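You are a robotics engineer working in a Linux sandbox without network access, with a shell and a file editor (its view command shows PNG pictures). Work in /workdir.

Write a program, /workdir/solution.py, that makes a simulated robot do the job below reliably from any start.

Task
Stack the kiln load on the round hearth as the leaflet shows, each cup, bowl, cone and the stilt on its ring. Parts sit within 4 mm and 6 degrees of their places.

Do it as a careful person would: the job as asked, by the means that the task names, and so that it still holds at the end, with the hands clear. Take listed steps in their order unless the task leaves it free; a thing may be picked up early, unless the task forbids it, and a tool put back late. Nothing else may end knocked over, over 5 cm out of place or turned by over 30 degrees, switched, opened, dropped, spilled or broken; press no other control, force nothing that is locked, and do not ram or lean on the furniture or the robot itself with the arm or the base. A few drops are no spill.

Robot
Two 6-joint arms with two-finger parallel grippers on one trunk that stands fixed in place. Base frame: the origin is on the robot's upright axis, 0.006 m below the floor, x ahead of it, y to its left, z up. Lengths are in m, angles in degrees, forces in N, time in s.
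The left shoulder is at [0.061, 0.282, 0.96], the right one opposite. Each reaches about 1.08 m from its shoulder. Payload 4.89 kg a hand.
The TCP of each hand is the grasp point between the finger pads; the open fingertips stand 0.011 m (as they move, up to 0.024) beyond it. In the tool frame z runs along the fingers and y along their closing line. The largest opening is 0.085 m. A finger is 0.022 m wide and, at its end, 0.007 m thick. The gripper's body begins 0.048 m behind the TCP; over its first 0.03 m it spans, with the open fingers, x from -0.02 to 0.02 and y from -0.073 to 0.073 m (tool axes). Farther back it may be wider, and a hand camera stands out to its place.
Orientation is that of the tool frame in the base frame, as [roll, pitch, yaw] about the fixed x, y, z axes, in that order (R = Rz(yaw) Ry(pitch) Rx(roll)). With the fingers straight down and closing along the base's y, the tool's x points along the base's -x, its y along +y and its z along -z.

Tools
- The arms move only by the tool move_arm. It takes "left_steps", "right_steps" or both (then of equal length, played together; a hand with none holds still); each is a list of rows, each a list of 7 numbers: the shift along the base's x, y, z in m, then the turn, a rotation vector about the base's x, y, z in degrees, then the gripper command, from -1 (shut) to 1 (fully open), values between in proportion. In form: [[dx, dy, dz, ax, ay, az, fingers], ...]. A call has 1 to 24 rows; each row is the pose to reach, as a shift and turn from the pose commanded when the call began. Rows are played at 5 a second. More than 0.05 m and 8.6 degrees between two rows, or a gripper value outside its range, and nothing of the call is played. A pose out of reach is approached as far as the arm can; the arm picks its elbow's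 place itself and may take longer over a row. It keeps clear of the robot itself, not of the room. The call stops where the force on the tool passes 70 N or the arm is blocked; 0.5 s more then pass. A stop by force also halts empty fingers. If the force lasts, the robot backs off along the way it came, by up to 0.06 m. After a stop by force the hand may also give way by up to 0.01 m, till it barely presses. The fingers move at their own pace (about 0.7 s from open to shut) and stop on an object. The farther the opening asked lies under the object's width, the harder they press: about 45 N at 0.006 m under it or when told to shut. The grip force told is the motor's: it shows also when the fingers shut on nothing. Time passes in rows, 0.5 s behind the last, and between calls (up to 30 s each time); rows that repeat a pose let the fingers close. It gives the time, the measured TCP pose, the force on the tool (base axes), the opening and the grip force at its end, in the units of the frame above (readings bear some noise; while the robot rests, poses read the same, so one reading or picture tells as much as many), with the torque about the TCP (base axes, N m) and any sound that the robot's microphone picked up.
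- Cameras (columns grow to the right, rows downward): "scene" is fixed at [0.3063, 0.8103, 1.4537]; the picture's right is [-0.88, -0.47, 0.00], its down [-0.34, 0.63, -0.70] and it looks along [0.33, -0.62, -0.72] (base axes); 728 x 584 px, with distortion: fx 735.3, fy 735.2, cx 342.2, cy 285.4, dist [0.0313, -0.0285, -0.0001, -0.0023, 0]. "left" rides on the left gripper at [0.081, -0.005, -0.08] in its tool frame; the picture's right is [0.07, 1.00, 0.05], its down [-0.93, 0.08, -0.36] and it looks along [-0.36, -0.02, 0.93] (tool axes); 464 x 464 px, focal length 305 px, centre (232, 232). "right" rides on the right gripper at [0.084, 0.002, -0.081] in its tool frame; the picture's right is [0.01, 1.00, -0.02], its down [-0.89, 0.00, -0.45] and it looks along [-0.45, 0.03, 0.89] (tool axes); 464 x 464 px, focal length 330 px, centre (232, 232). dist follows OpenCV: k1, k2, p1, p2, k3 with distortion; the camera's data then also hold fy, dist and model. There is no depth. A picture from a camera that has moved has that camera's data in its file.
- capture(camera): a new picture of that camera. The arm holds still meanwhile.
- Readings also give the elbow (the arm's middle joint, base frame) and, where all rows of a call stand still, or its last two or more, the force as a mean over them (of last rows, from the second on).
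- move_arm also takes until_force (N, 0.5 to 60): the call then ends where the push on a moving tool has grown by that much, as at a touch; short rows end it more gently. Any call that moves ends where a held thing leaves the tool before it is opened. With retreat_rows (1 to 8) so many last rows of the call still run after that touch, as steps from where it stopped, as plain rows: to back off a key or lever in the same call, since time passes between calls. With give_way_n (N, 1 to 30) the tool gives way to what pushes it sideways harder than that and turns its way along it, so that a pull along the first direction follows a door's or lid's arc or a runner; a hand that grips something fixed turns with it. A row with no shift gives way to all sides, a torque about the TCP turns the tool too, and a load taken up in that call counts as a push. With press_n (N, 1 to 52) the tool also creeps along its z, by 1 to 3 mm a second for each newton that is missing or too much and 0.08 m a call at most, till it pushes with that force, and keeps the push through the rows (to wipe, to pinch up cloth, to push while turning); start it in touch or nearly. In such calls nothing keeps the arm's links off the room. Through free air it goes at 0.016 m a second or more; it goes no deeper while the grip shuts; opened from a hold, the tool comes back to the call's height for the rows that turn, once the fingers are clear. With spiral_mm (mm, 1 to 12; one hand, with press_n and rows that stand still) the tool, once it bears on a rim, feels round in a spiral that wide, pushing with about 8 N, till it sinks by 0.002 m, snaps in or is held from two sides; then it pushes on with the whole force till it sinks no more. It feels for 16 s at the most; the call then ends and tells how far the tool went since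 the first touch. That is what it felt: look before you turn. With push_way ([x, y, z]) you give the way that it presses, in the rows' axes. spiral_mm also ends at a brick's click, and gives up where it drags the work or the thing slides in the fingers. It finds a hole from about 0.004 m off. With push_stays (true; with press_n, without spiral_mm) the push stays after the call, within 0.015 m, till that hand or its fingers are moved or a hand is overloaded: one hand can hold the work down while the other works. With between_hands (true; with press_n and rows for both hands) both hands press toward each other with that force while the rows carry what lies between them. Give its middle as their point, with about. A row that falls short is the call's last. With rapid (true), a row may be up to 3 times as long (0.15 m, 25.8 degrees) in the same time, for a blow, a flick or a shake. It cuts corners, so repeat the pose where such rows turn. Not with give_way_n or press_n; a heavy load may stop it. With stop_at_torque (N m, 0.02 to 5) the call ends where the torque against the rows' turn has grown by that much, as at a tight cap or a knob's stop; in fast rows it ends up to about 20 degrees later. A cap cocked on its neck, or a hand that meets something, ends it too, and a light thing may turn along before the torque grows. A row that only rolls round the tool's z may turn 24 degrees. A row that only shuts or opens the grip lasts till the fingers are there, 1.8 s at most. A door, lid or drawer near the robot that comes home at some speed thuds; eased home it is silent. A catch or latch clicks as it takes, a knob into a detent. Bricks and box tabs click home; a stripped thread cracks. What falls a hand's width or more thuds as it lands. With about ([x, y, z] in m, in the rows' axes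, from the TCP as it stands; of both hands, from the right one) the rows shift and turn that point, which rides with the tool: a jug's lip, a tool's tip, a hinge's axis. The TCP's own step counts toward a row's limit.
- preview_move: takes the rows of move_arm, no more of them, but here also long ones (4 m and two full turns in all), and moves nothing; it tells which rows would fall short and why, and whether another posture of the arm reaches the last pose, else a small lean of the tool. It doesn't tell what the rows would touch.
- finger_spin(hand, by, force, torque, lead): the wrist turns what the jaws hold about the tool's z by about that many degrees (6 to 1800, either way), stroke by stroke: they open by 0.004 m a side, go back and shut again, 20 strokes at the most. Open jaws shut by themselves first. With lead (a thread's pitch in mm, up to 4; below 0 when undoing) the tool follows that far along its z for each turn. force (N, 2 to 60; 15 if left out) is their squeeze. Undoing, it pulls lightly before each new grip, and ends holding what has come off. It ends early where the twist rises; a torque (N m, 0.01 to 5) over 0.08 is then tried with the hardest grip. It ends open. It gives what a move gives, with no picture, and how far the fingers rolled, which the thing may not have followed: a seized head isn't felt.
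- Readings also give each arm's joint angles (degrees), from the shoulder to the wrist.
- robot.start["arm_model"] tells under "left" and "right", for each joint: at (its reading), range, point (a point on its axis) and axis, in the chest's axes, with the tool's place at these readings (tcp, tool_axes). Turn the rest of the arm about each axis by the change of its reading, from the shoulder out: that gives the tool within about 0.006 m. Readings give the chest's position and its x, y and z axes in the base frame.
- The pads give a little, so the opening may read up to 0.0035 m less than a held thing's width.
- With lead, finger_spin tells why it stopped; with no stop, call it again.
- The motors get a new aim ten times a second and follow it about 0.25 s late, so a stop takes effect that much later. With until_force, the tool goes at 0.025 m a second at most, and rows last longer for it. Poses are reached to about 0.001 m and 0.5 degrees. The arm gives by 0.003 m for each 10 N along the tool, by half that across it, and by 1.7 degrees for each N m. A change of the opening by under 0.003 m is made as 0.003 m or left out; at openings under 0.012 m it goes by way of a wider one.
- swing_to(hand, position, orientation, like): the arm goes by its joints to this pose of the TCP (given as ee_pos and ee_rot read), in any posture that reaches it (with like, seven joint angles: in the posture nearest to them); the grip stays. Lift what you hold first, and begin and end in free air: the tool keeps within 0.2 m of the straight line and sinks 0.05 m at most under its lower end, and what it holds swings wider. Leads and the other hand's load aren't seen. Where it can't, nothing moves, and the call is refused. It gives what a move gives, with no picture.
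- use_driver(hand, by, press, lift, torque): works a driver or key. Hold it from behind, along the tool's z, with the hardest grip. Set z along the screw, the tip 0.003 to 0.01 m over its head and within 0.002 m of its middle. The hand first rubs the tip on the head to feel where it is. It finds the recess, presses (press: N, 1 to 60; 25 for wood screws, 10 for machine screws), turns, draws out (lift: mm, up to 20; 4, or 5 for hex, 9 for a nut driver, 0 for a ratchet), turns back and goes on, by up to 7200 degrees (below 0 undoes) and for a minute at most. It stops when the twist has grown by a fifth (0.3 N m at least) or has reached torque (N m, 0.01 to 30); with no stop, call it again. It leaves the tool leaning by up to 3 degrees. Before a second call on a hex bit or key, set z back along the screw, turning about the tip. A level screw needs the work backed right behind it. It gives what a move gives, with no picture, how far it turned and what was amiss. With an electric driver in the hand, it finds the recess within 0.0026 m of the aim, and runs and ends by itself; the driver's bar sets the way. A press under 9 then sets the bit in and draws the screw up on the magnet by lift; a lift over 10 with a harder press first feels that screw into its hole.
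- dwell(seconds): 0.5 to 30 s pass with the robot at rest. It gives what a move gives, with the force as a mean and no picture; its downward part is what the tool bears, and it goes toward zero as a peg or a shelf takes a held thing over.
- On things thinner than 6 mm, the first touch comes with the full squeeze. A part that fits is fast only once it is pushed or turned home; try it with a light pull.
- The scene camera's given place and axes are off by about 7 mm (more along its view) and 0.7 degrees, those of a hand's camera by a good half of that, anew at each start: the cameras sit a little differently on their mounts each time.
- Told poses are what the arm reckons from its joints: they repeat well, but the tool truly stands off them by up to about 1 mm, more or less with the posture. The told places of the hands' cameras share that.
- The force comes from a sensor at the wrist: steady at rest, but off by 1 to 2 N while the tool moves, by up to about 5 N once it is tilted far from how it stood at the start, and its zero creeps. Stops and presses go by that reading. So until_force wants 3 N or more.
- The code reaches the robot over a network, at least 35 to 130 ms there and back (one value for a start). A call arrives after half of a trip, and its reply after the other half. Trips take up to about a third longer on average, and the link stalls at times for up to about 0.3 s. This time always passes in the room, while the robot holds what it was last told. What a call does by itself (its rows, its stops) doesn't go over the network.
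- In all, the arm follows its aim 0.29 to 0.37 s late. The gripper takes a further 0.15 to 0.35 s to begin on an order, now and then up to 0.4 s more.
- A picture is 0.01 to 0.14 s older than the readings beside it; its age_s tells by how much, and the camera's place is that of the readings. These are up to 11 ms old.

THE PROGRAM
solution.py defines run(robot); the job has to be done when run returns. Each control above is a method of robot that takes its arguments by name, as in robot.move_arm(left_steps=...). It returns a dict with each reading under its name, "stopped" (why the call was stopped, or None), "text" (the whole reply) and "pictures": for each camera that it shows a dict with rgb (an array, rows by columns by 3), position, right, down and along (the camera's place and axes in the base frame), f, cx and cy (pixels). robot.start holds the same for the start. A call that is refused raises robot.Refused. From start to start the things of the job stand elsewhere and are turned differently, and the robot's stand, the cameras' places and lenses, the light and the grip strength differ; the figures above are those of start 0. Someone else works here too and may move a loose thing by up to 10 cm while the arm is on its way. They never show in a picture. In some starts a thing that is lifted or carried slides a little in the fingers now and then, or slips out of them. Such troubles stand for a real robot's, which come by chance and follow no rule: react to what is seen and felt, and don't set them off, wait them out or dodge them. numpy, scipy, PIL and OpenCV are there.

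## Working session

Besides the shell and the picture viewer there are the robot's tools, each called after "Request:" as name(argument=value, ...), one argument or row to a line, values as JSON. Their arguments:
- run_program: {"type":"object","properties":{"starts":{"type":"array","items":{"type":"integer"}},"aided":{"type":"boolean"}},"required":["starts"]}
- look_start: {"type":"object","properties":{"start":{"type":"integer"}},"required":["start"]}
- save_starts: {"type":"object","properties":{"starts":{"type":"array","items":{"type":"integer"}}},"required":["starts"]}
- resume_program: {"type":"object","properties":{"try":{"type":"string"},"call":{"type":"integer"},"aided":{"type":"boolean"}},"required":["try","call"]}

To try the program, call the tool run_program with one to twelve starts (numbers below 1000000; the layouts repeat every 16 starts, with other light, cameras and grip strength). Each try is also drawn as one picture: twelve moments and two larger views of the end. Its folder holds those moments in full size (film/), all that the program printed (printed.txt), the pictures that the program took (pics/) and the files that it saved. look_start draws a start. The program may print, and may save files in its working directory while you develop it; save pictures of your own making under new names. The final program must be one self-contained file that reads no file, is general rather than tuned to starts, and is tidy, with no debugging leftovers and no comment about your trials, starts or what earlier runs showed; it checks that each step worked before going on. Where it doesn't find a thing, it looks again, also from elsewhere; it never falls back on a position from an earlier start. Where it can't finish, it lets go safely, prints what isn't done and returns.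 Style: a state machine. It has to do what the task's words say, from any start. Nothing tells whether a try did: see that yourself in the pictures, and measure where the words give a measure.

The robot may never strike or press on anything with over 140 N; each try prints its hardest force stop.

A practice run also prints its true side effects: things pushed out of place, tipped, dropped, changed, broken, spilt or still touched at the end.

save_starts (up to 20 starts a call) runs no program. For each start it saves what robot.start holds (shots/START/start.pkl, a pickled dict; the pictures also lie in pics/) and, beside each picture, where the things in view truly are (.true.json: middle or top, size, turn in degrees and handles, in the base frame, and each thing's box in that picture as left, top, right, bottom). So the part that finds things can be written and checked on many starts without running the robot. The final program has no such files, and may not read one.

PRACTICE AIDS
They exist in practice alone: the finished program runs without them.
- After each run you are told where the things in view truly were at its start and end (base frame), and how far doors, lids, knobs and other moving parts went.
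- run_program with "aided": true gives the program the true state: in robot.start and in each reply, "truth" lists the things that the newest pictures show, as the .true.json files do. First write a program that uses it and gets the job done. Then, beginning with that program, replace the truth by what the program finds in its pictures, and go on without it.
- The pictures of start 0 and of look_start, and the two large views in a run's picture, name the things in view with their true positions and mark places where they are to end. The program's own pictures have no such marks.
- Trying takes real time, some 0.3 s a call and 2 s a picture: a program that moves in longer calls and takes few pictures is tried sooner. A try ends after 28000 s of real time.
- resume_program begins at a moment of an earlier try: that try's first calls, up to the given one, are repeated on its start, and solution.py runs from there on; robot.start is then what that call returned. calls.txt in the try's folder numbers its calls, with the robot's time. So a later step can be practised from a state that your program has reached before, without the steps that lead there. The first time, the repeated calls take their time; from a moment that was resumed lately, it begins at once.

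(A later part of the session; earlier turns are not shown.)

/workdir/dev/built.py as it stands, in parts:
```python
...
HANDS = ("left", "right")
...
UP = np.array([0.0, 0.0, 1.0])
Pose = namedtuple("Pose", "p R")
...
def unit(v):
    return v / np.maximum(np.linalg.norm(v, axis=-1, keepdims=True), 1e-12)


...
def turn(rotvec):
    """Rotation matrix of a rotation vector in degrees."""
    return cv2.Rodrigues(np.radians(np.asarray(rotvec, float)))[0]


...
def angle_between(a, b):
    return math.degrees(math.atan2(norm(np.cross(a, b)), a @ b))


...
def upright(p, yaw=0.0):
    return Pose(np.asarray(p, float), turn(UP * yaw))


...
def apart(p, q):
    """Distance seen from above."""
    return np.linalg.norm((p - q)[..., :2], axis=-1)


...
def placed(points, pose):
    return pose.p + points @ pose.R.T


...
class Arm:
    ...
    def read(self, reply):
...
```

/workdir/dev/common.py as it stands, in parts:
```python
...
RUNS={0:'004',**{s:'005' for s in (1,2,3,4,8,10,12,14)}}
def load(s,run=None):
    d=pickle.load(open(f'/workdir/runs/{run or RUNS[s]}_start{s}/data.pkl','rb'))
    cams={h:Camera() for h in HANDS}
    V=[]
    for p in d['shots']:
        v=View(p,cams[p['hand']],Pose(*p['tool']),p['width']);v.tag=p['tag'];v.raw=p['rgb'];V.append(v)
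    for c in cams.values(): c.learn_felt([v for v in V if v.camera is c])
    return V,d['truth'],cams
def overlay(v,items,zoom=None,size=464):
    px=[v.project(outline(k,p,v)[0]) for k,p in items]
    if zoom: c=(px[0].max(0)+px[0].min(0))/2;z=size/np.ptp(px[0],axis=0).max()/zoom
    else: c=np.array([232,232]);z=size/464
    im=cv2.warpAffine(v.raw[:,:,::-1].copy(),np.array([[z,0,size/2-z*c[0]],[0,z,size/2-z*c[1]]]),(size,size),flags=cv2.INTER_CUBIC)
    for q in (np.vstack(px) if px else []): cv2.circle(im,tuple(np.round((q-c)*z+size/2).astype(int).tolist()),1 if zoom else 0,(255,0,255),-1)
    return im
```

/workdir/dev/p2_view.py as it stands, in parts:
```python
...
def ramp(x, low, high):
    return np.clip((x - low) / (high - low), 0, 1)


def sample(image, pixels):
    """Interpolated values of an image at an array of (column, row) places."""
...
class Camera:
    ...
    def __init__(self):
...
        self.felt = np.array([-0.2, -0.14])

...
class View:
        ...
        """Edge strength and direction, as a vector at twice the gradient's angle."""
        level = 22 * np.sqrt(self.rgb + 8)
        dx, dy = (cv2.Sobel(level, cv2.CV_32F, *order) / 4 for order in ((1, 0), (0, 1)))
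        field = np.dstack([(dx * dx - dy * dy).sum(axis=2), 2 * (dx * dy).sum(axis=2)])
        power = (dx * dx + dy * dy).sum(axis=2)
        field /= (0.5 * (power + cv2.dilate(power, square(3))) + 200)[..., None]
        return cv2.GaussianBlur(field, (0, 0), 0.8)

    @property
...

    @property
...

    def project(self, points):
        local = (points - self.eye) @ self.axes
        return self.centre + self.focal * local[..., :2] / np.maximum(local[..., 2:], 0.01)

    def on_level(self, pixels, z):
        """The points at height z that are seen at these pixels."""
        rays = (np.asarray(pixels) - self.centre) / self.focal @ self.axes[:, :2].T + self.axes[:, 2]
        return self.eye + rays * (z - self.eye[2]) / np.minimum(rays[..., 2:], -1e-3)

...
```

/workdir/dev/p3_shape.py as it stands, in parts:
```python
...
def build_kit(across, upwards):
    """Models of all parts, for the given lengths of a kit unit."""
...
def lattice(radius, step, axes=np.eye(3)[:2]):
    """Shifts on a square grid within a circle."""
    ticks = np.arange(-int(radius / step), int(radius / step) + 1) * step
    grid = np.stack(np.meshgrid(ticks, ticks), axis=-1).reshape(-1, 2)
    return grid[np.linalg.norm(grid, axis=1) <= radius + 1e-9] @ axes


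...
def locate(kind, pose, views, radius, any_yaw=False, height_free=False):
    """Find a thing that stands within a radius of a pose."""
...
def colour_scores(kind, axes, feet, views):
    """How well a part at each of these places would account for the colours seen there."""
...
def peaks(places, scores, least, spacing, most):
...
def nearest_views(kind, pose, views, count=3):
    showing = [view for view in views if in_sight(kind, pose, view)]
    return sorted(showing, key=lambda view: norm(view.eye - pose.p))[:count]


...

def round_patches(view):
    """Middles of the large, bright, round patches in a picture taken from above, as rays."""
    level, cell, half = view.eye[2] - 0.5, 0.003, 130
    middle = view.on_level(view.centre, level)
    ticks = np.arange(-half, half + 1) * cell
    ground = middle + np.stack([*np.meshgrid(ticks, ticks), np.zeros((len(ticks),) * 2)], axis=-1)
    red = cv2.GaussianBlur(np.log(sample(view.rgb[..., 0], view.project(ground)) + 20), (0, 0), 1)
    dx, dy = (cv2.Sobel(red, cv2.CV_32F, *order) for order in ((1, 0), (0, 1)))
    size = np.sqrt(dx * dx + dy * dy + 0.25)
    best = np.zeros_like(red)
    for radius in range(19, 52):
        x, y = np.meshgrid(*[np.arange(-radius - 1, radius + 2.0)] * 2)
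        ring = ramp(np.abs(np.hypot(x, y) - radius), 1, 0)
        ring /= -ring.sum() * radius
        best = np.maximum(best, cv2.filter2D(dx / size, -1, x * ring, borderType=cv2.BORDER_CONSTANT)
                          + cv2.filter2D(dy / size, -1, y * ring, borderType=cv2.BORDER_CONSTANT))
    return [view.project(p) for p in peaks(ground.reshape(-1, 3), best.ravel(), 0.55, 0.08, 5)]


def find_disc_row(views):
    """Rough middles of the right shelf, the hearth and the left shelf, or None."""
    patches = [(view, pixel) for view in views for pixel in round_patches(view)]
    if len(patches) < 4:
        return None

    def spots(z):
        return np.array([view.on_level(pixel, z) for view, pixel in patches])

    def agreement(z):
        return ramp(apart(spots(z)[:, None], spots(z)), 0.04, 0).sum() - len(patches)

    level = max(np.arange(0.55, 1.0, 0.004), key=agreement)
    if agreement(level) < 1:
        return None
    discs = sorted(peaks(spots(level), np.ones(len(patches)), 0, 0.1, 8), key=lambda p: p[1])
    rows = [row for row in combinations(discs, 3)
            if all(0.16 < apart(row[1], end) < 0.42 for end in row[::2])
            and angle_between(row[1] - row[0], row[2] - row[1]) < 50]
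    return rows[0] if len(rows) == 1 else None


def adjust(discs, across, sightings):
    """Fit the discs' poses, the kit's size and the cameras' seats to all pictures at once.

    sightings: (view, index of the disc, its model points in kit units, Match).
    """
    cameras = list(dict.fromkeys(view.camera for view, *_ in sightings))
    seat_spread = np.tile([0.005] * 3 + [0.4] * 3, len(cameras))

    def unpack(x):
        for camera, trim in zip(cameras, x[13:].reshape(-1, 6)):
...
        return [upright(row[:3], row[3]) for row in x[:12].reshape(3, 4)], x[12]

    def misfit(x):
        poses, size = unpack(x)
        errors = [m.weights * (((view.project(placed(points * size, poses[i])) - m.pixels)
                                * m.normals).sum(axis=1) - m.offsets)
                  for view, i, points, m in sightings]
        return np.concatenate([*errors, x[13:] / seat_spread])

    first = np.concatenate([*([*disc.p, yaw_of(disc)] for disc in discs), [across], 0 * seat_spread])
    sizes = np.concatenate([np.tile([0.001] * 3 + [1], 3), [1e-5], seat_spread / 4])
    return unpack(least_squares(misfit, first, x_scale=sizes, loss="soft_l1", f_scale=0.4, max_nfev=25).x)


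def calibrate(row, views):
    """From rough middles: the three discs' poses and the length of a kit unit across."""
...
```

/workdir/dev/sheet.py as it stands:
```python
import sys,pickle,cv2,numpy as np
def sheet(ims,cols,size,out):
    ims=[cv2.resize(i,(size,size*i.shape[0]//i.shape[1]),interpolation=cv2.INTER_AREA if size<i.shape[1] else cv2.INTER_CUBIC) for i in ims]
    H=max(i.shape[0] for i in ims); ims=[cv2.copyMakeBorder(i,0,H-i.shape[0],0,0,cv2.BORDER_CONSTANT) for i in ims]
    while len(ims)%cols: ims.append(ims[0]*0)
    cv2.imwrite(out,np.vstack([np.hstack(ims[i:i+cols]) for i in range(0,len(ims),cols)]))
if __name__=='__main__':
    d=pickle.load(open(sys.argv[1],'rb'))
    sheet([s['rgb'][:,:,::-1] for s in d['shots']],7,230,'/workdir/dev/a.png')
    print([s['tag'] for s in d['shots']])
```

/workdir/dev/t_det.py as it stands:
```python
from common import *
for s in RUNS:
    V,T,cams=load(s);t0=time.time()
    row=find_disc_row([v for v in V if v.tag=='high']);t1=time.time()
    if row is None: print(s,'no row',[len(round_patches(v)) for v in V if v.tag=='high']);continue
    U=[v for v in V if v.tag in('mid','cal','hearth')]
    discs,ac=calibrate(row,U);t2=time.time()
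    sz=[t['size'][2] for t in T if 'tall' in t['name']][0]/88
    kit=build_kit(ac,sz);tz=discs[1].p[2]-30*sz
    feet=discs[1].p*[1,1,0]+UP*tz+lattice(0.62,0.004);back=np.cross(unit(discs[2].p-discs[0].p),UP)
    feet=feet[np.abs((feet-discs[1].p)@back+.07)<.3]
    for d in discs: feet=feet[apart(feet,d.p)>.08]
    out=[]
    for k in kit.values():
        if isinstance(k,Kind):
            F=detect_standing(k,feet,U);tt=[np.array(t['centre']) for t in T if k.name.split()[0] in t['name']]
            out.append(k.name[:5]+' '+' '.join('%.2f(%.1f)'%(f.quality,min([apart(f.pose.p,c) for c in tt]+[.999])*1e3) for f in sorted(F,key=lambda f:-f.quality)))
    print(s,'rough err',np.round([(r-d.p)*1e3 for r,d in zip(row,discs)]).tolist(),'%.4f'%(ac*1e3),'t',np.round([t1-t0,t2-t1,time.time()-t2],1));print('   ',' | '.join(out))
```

```bash
cd /workdir/dev && export OMP_NUM_THREADS=1 && python3 - <<'E'
import re
p=open('p2_view.py').read()
p=p.replace('''        self.trim = np.zeros(6)
''','''        self.seat = upright(np.zeros(3))
''')
p=p.replace('''        self.seat()
        sight =''','''        sight =''')
p=p.replace('''    def seat(self):
        self.eye = self.told.p + self.told.R @ self.camera.trim[:3]
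        self.axes = self.told.R @ turn(self.camera.trim[3:])
''','''    @property
    def eye(self):
        return placed(self.camera.seat.p, self.told)

    @property
    def axes(self):
        return self.told.R @ self.camera.seat.R
''')
open('p2_view.py','w').write(p)
p=open('p3_shape.py').read()
p=p.replace('''    views = {view for view, *_ in sightings}
    cameras''','''    cameras''')
p=p.replace('''            camera.trim = trim.copy()
        for view in views:
            view.seat()
''','''            camera.seat = Pose(trim[:3].copy(), turn(trim[3:]))
''')
p=p.replace('''[across],
                            *(camera.trim for camera in cameras)])''','''[across], 0 * seat_spread])''')
open('p3_shape.py','w').write(p)
E
time python3 t_det.py
cat > t_row.py <<'E'
from common import *
V,T,cams=load(1)
ims=[]
for v in V:
    if v.tag=='high':
        im=v.raw[:,:,::-1].copy()
        for p in round_patches(v): cv2.circle(im,tuple(p.astype(int).tolist()),5,(255,0,255),-1)
        ims.append(im)
sheet(ims,4,350,'a.png')
print([t['centre'] for t in T if 'shelf' in t['name']])
E
python3 t_row.py
```

```text
0 rough err [[-0.0, 6.0, -8.0], [-4.0, 5.0, 6.0], [-4.0, 8.0, -8.0]] 1.1131 t [0.8 3.4 1.7]
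    tall  0.95(0.7) 0.94(1.5) 0.81(203.2) 0.75(76.7) 0.74(125.4) | short 0.93(0.9) 0.90(1.6) 0.88(1.0) 0.55(227.8) | cup 0.99(0.9) 0.97(0.8) 0.96(0.6) | bowl 0.84(1.5) 0.82(1.4) 0.81(1.2) | pot 0.71(999.0) | cone 0.91(1.6) 0.89(0.9) | stilt 
1 no row [3, 2, 1, 2]
2 rough err [[1.0, -2.0, -9.0], [-3.0, 0.0, 6.0], [-1.0, 2.0, -9.0]] 0.9569 t [0.8 3.  1.7]
    tall  0.93(1.0) 0.92(0.8) 0.88(1.8) | short 0.92(1.5) 0.89(1.0) 0.89(0.6) 0.55(74.4) | cup 0.97(0.4) 0.95(0.5) 0.93(0.3) | bowl 0.93(0.5) 0.89(1.1) 0.84(1.5) | pot 0.69(999.0) | cone 0.91(1.3) 0.75(0.8) 0.57(203.9) | stilt 
3 rough err [[-1.0, 4.0, -8.0], [-4.0, 3.0, 5.0], [-1.0, 0.0, -8.0]] 0.9815 t [0.8 3.  1.7]
    tall  0.94(0.3) 0.93(0.7) 0.91(0.8) 0.76(522.5) 0.55(104.5) | short 0.92(0.5) 0.85(0.5) 0.81(0.3) 0.56(103.3) | cup 0.80(0.4) 0.78(0.7) 0.78(0.6) | bowl 0.83(0.4) 0.80(0.3) 0.80(0.7) | pot 0.76(999.0) | cone 0.94(0.1) 0.83(0.3) 0.56(351.9) | stilt 0.69(999.0)
4 rough err [[0.0, -2.0, -15.0], [-1.0, 2.0, 3.0], [2.0, 0.0, -14.0]] 1.0904 t [0.8 3.  1.7]
    tall  0.91(0.4) 0.91(0.3) 0.91(0.8) 0.68(375.7) | short 0.98(0.9) 0.95(0.3) 0.80(0.7) 0.56(308.1) | cup 0.89(0.2) 0.74(1.1) 0.69(0.7) | bowl 0.93(0.5) 0.92(0.6) 0.83(0.3) | pot 0.65(999.0) | cone 0.94(0.2) 0.85(0.9) | stilt 
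8 rough err [[6.0, -1.0, -2.0], [2.0, 1.0, 10.0], [2.0, 1.0, -3.0]] 1.0170 t [0.8 3.2 1.7]
    tall  0.93(0.5) 0.92(0.1) 0.90(0.6) 0.78(138.3) 0.78(114.2) 0.57(164.5) | short 0.89(0.2) 0.84(0.8) 0.84(0.3) 0.70(138.1) 0.69(118.9) 0.57(116.3) | cup 0.85(0.3) 0.83(0.2) 0.82(0.1) | bowl 0.89(0.3) 0.88(0.6) 0.84(0.5) | pot 0.72(999.0) | cone 0.97(0.6) 0.90(0.7) | stilt 
10 rough err [[-1.0, 6.0, -16.0], [-4.0, 8.0, -2.0], [-0.0, 9.0, -17.0]] 0.9188 t [0.8 2.6 1.7]
    tall  0.96(0.5) 0.92(0.9) 0.83(0.5) 0.71(203.5) | short 0.91(0.3) 0.84(0.7) 0.82(0.4) 0.59(183.4) 0.56(137.5) | cup 0.90(0.3) 0.77(0.1) 0.65(0.3) | bowl 0.92(0.2) 0.87(0.2) 0.76(0.8) | pot 0.62(999.0) | cone 0.94(0.3) 0.90(0.2) | stilt 0.73(999.0)
12 rough err [[1.0, -1.0, -17.0], [-2.0, 5.0, -1.0], [3.0, -1.0, -17.0]] 1.1523 t [0.8 2.4 1.8]
    tall  0.89(1.2) 0.85(0.4) 0.84(1.0) 0.66(163.4) 0.55(122.1) | short 0.94(0.7) 0.91(0.9) 0.89(0.5) | cup 0.99(0.9) 0.98(1.2) 0.97(1.0) | bowl 0.89(0.4) 0.88(0.4) 0.80(0.9) | pot 0.68(999.0) | cone 0.88(0.8) 0.75(2.0) | stilt 0.62(999.0)
14 rough err [[-0.0, 7.0, -21.0], [-0.0, 3.0, -6.0], [1.0, 6.0, -21.0]] 1.0394 t [0.8 2.8 2. ]
    tall  0.92(0.5) 0.91(0.9) 0.87(0.7) | short 0.93(0.1) 0.88(0.6) 0.87(0.6) 0.64(69.4) 0.61(125.7) | cup 0.96(0.3) 0.96(0.7) 0.92(0.5) | bowl 0.89(0.5) 0.88(0.6) 0.87(0.7) | pot 0.67(999.0) | cone 0.95(0.4) 0.91(0.5) | stilt 0.73(999.0)
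[[0.829, 0.341, 0.802], [0.948, -0.237, 0.802]]
real	0m46.849s
user	0m46.416s
sys	0m0.904s
```

View /workdir/dev/a.png

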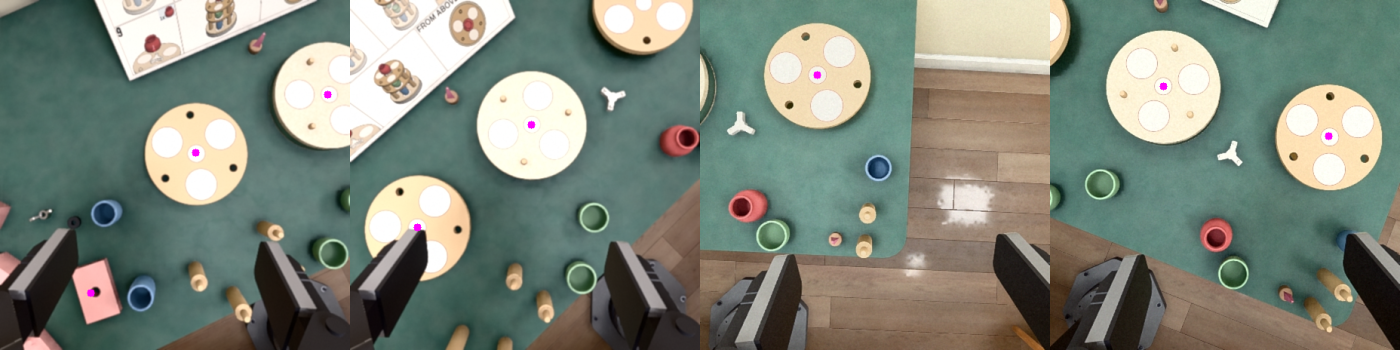

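```bash
cd /workdir/dev && export OMP_NUM_THREADS=1 && python3 - <<'E'
p=open('p3_shape.py').read()
a=p.index('def round_patches');b=p.index('def adjust')
new='''def round_patches(view):
    """The large, bright, round patches in a picture taken from above: pixel and roundness."""
    level, cell, half = view.eye[2] - 0.5, 0.003, 130
    middle = view.on_level(view.centre, level)
    ticks = np.arange(-half, half + 1) * cell
    ground = middle + np.stack([*np.meshgrid(ticks, ticks), np.zeros((len(ticks),) * 2)], axis=-1)
    red = cv2.GaussianBlur(np.log(sample(view.rgb[..., 0], view.project(ground)) + 20), (0, 0), 1)
    dx, dy = (cv2.Sobel(red, cv2.CV_32F, *order) for order in ((1, 0), (0, 1)))
    size = np.sqrt(dx * dx + dy * dy + 0.25)
    best = np.zeros_like(red)
    for radius in range(19, 52):
        x, y = np.meshgrid(*[np.arange(-radius - 1, radius + 2.0)] * 2)
        ring = ramp(np.abs(np.hypot(x, y) - radius), 1, 0)
        ring /= -ring.sum() * radius
        best = np.maximum(best, cv2.filter2D(dx / size, -1, x * ring, borderType=cv2.BORDER_CONSTANT)
                          + cv2.filter2D(dy / size, -1, y * ring, borderType=cv2.BORDER_CONSTANT))
    ground, best = ground.reshape(-1, 3), best.ravel()
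    return [(view.project(p), best[apart(ground, p) < 0.01].max())
            for p in peaks(ground, best, 0.55, 0.08, 5)]


def find_disc_row(views):
    """Rough middles of the right shelf, the hearth and the left shelf, or None."""
    patches = [(view, *patch) for view in views for patch in round_patches(view)]
    if len(patches) < 4:
        return None
    roundness = np.array([patch[2] for patch in patches])

    def spots(z):
        return np.array([view.on_level(pixel, z) for view, pixel, _ in patches])

    def agreement(z):
        return ramp(apart(spots(z)[:, None], spots(z)), 0.04, 0).sum() - len(patches)

    level = max(np.arange(0.55, 1.0, 0.004), key=agreement)
    if agreement(level) < 1:
        return None
    discs = sorted(peaks(spots(level), roundness, 0, 0.1, 8), key=lambda p: p[1])
    rows = [row for row in combinations(discs, 3)
            if all(0.16 < apart(row[1], end) < 0.42 for end in row[::2])
            and angle_between(row[1] - row[0], row[2] - row[1]) < 50]
    return max(rows, default=None,
               key=lambda row: sum(roundness[apart(spots(level), p) < 0.06].max() for p in row))


'''
open('p3_shape.py','w').write(p[:a]+new+p[b:])
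E
cat > t_cache.py <<'E'
from common import *
for s in RUNS:
    V,T,cams=load(s)
    H=[v for v in V if v.tag=='high']
    row=find_disc_row(H)
    print(s,[np.round([q for _,q in round_patches(v)],2) for v in H])
    U=[v for v in V if v.tag in('mid','cal','hearth')]
    discs,ac=calibrate(row,U)
    sz=[t['size'][2] for t in T if 'tall' in t['name']][0]/88
    pickle.dump(dict(discs=[tuple(d) for d in discs],ac=ac,sz=sz,seat={h:tuple(c.seat) for h,c in cams.items()}),open(f'cal{s}.pkl','wb'))
E
python3 t_cache.py
cat >> common.py <<'E'
def loadc(s,run=None):
    V,T,cams=load(s,run);c=pickle.load(open(f'/workdir/dev/cal{s}.pkl','rb'))
    for h in HANDS: cams[h].seat=Pose(*c['seat'][h])
    discs=[Pose(*d) for d in c['discs']]
    return V,T,discs,build_kit(c['ac'],c['sz']),discs[1].p[2]-30*c['sz'],c
def feet_of(discs,tz):
    feet=discs[1].p*[1,1,0]+UP*tz+lattice(0.62,0.004);back=np.cross(unit(discs[2].p-discs[0].p),UP)
    feet=feet[np.abs((feet-discs[1].p)@back+.07)<.3]
    for d in discs: feet=feet[apart(feet,d.p)>.08]
    return feet
E
cat > t_sp.py <<'E'
from common import *
ims=[]
for s in (0,1,2,4,8,10):
    V,T,discs,kit,tz,c=loadc(s);U=[v for v in V if v.tag in('mid','cal','hearth')];feet=feet_of(discs,tz)
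    for n in ('stilt','pot','cup'):
        k=kit[n];sc=colour_scores(k,np.eye(3),feet,U)
        F=[locate(k,upright(f),nearest_views(k,upright(f),U),.008,True) for f in peaks(feet,sc,.4,.02,12) if nearest_views(k,upright(f),U)]
        F.sort(key=lambda f:-f.quality);print(s,n,'%.2f'%sc.max(),np.round([f.quality for f in F],2))
        if not F: continue
        f=F[0] if n!='cup' else F[2]
        ims.append(overlay(nearest_views(k,f.pose,U)[0],[(k,f.pose)],1.4,230))
sheet(ims,6,230,'a.png')
E
python3 t_sp.py
```

```text
0 [array([0.98, 0.97], dtype=float32), array([0.98, 0.97, 0.7 ], dtype=float32), array([0.96], dtype=float32), array([0.97, 0.95], dtype=float32)]
1 [array([0.98, 0.59, 0.59], dtype=float32), array([0.98, 0.83], dtype=float32), array([0.97], dtype=float32), array([0.97, 0.97], dtype=float32)]
2 [array([0.92], dtype=float32), array([0.95, 0.94], dtype=float32), array([0.96, 0.78], dtype=float32), array([0.96, 0.96, 0.96], dtype=float32)]
3 [array([], dtype=float64), array([0.96, 0.7 ], dtype=float32), array([0.96, 0.96, 0.65], dtype=float32), array([0.98, 0.98, 0.66], dtype=float32)]
4 [array([], dtype=float64), array([0.97], dtype=float32), array([0.99, 0.84], dtype=float32), array([0.9 , 0.71], dtype=float32)]
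8 [array([0.92], dtype=float32), array([0.96, 0.95], dtype=float32), array([0.96, 0.96], dtype=float32), array([0.98, 0.97, 0.6 ], dtype=float32)]
10 [array([0.94, 0.68], dtype=float32), array([0.95, 0.95, 0.61], dtype=float32), array([0.95, 0.95], dtype=float32), array([0.96, 0.96, 0.96], dtype=float32)]
12 [array([], dtype=float64), array([0.87], dtype=float32), array([0.97, 0.93], dtype=float32), array([0.98, 0.82], dtype=float32)]
14 [array([0.84], dtype=float32), array([0.98, 0.96, 0.63], dtype=float32), array([0.74, 0.64], dtype=float32), array([0.98, 0.98, 0.98], dtype=float32)]
0 stilt 1.00 [0.42 0.41 0.41 0.4  0.39 0.39 0.35 0.34 0.34 0.3  0.28 0.26]
0 pot 1.00 [0.71]
0 cup 0.99 [0.99 0.97 0.96 0.29 0.22 0.21 0.2  0.2 ]
1 stilt 0.99 [0.76 0.41 0.38 0.31 0.3  0.3  0.3  0.29 0.27 0.26 0.25 0.15]
1 pot 1.00 [0.66 0.28]
1 cup 1.00 [0.81 0.76 0.7  0.47 0.28 0.17]
2 stilt 1.00 [0.47 0.4  0.38 0.38 0.37 0.37 0.36 0.34 0.34 0.32 0.28 0.26]
2 pot 0.94 [0.68 0.3  0.29]
2 cup 1.00 [0.97 0.95 0.93 0.27 0.25 0.22]
4 stilt 1.00 [0.52 0.36 0.35 0.32 0.31 0.28 0.22 0.17 0.15 0.15 0.13 0.1 ]
4 pot 1.00 [0.65]
4 cup 1.00 [0.89 0.75 0.69 0.26 0.24 0.23 0.22]
8 stilt 1.00 [0.54 0.45 0.44 0.41 0.38 0.34 0.33 0.32 0.31 0.28 0.25 0.17]
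8 pot 1.00 [0.72]
8 cup 1.00 [0.85 0.83 0.83 0.2 ]
10 stilt 1.00 [0.73 0.44 0.42 0.41 0.37 0.34 0.34 0.34 0.34 0.29 0.28 0.19]
10 pot 0.97 [0.62 0.3 ]
10 cup 0.95 [0.9  0.77 0.66 0.25 0.25 0.23 0.2  0.19]
```

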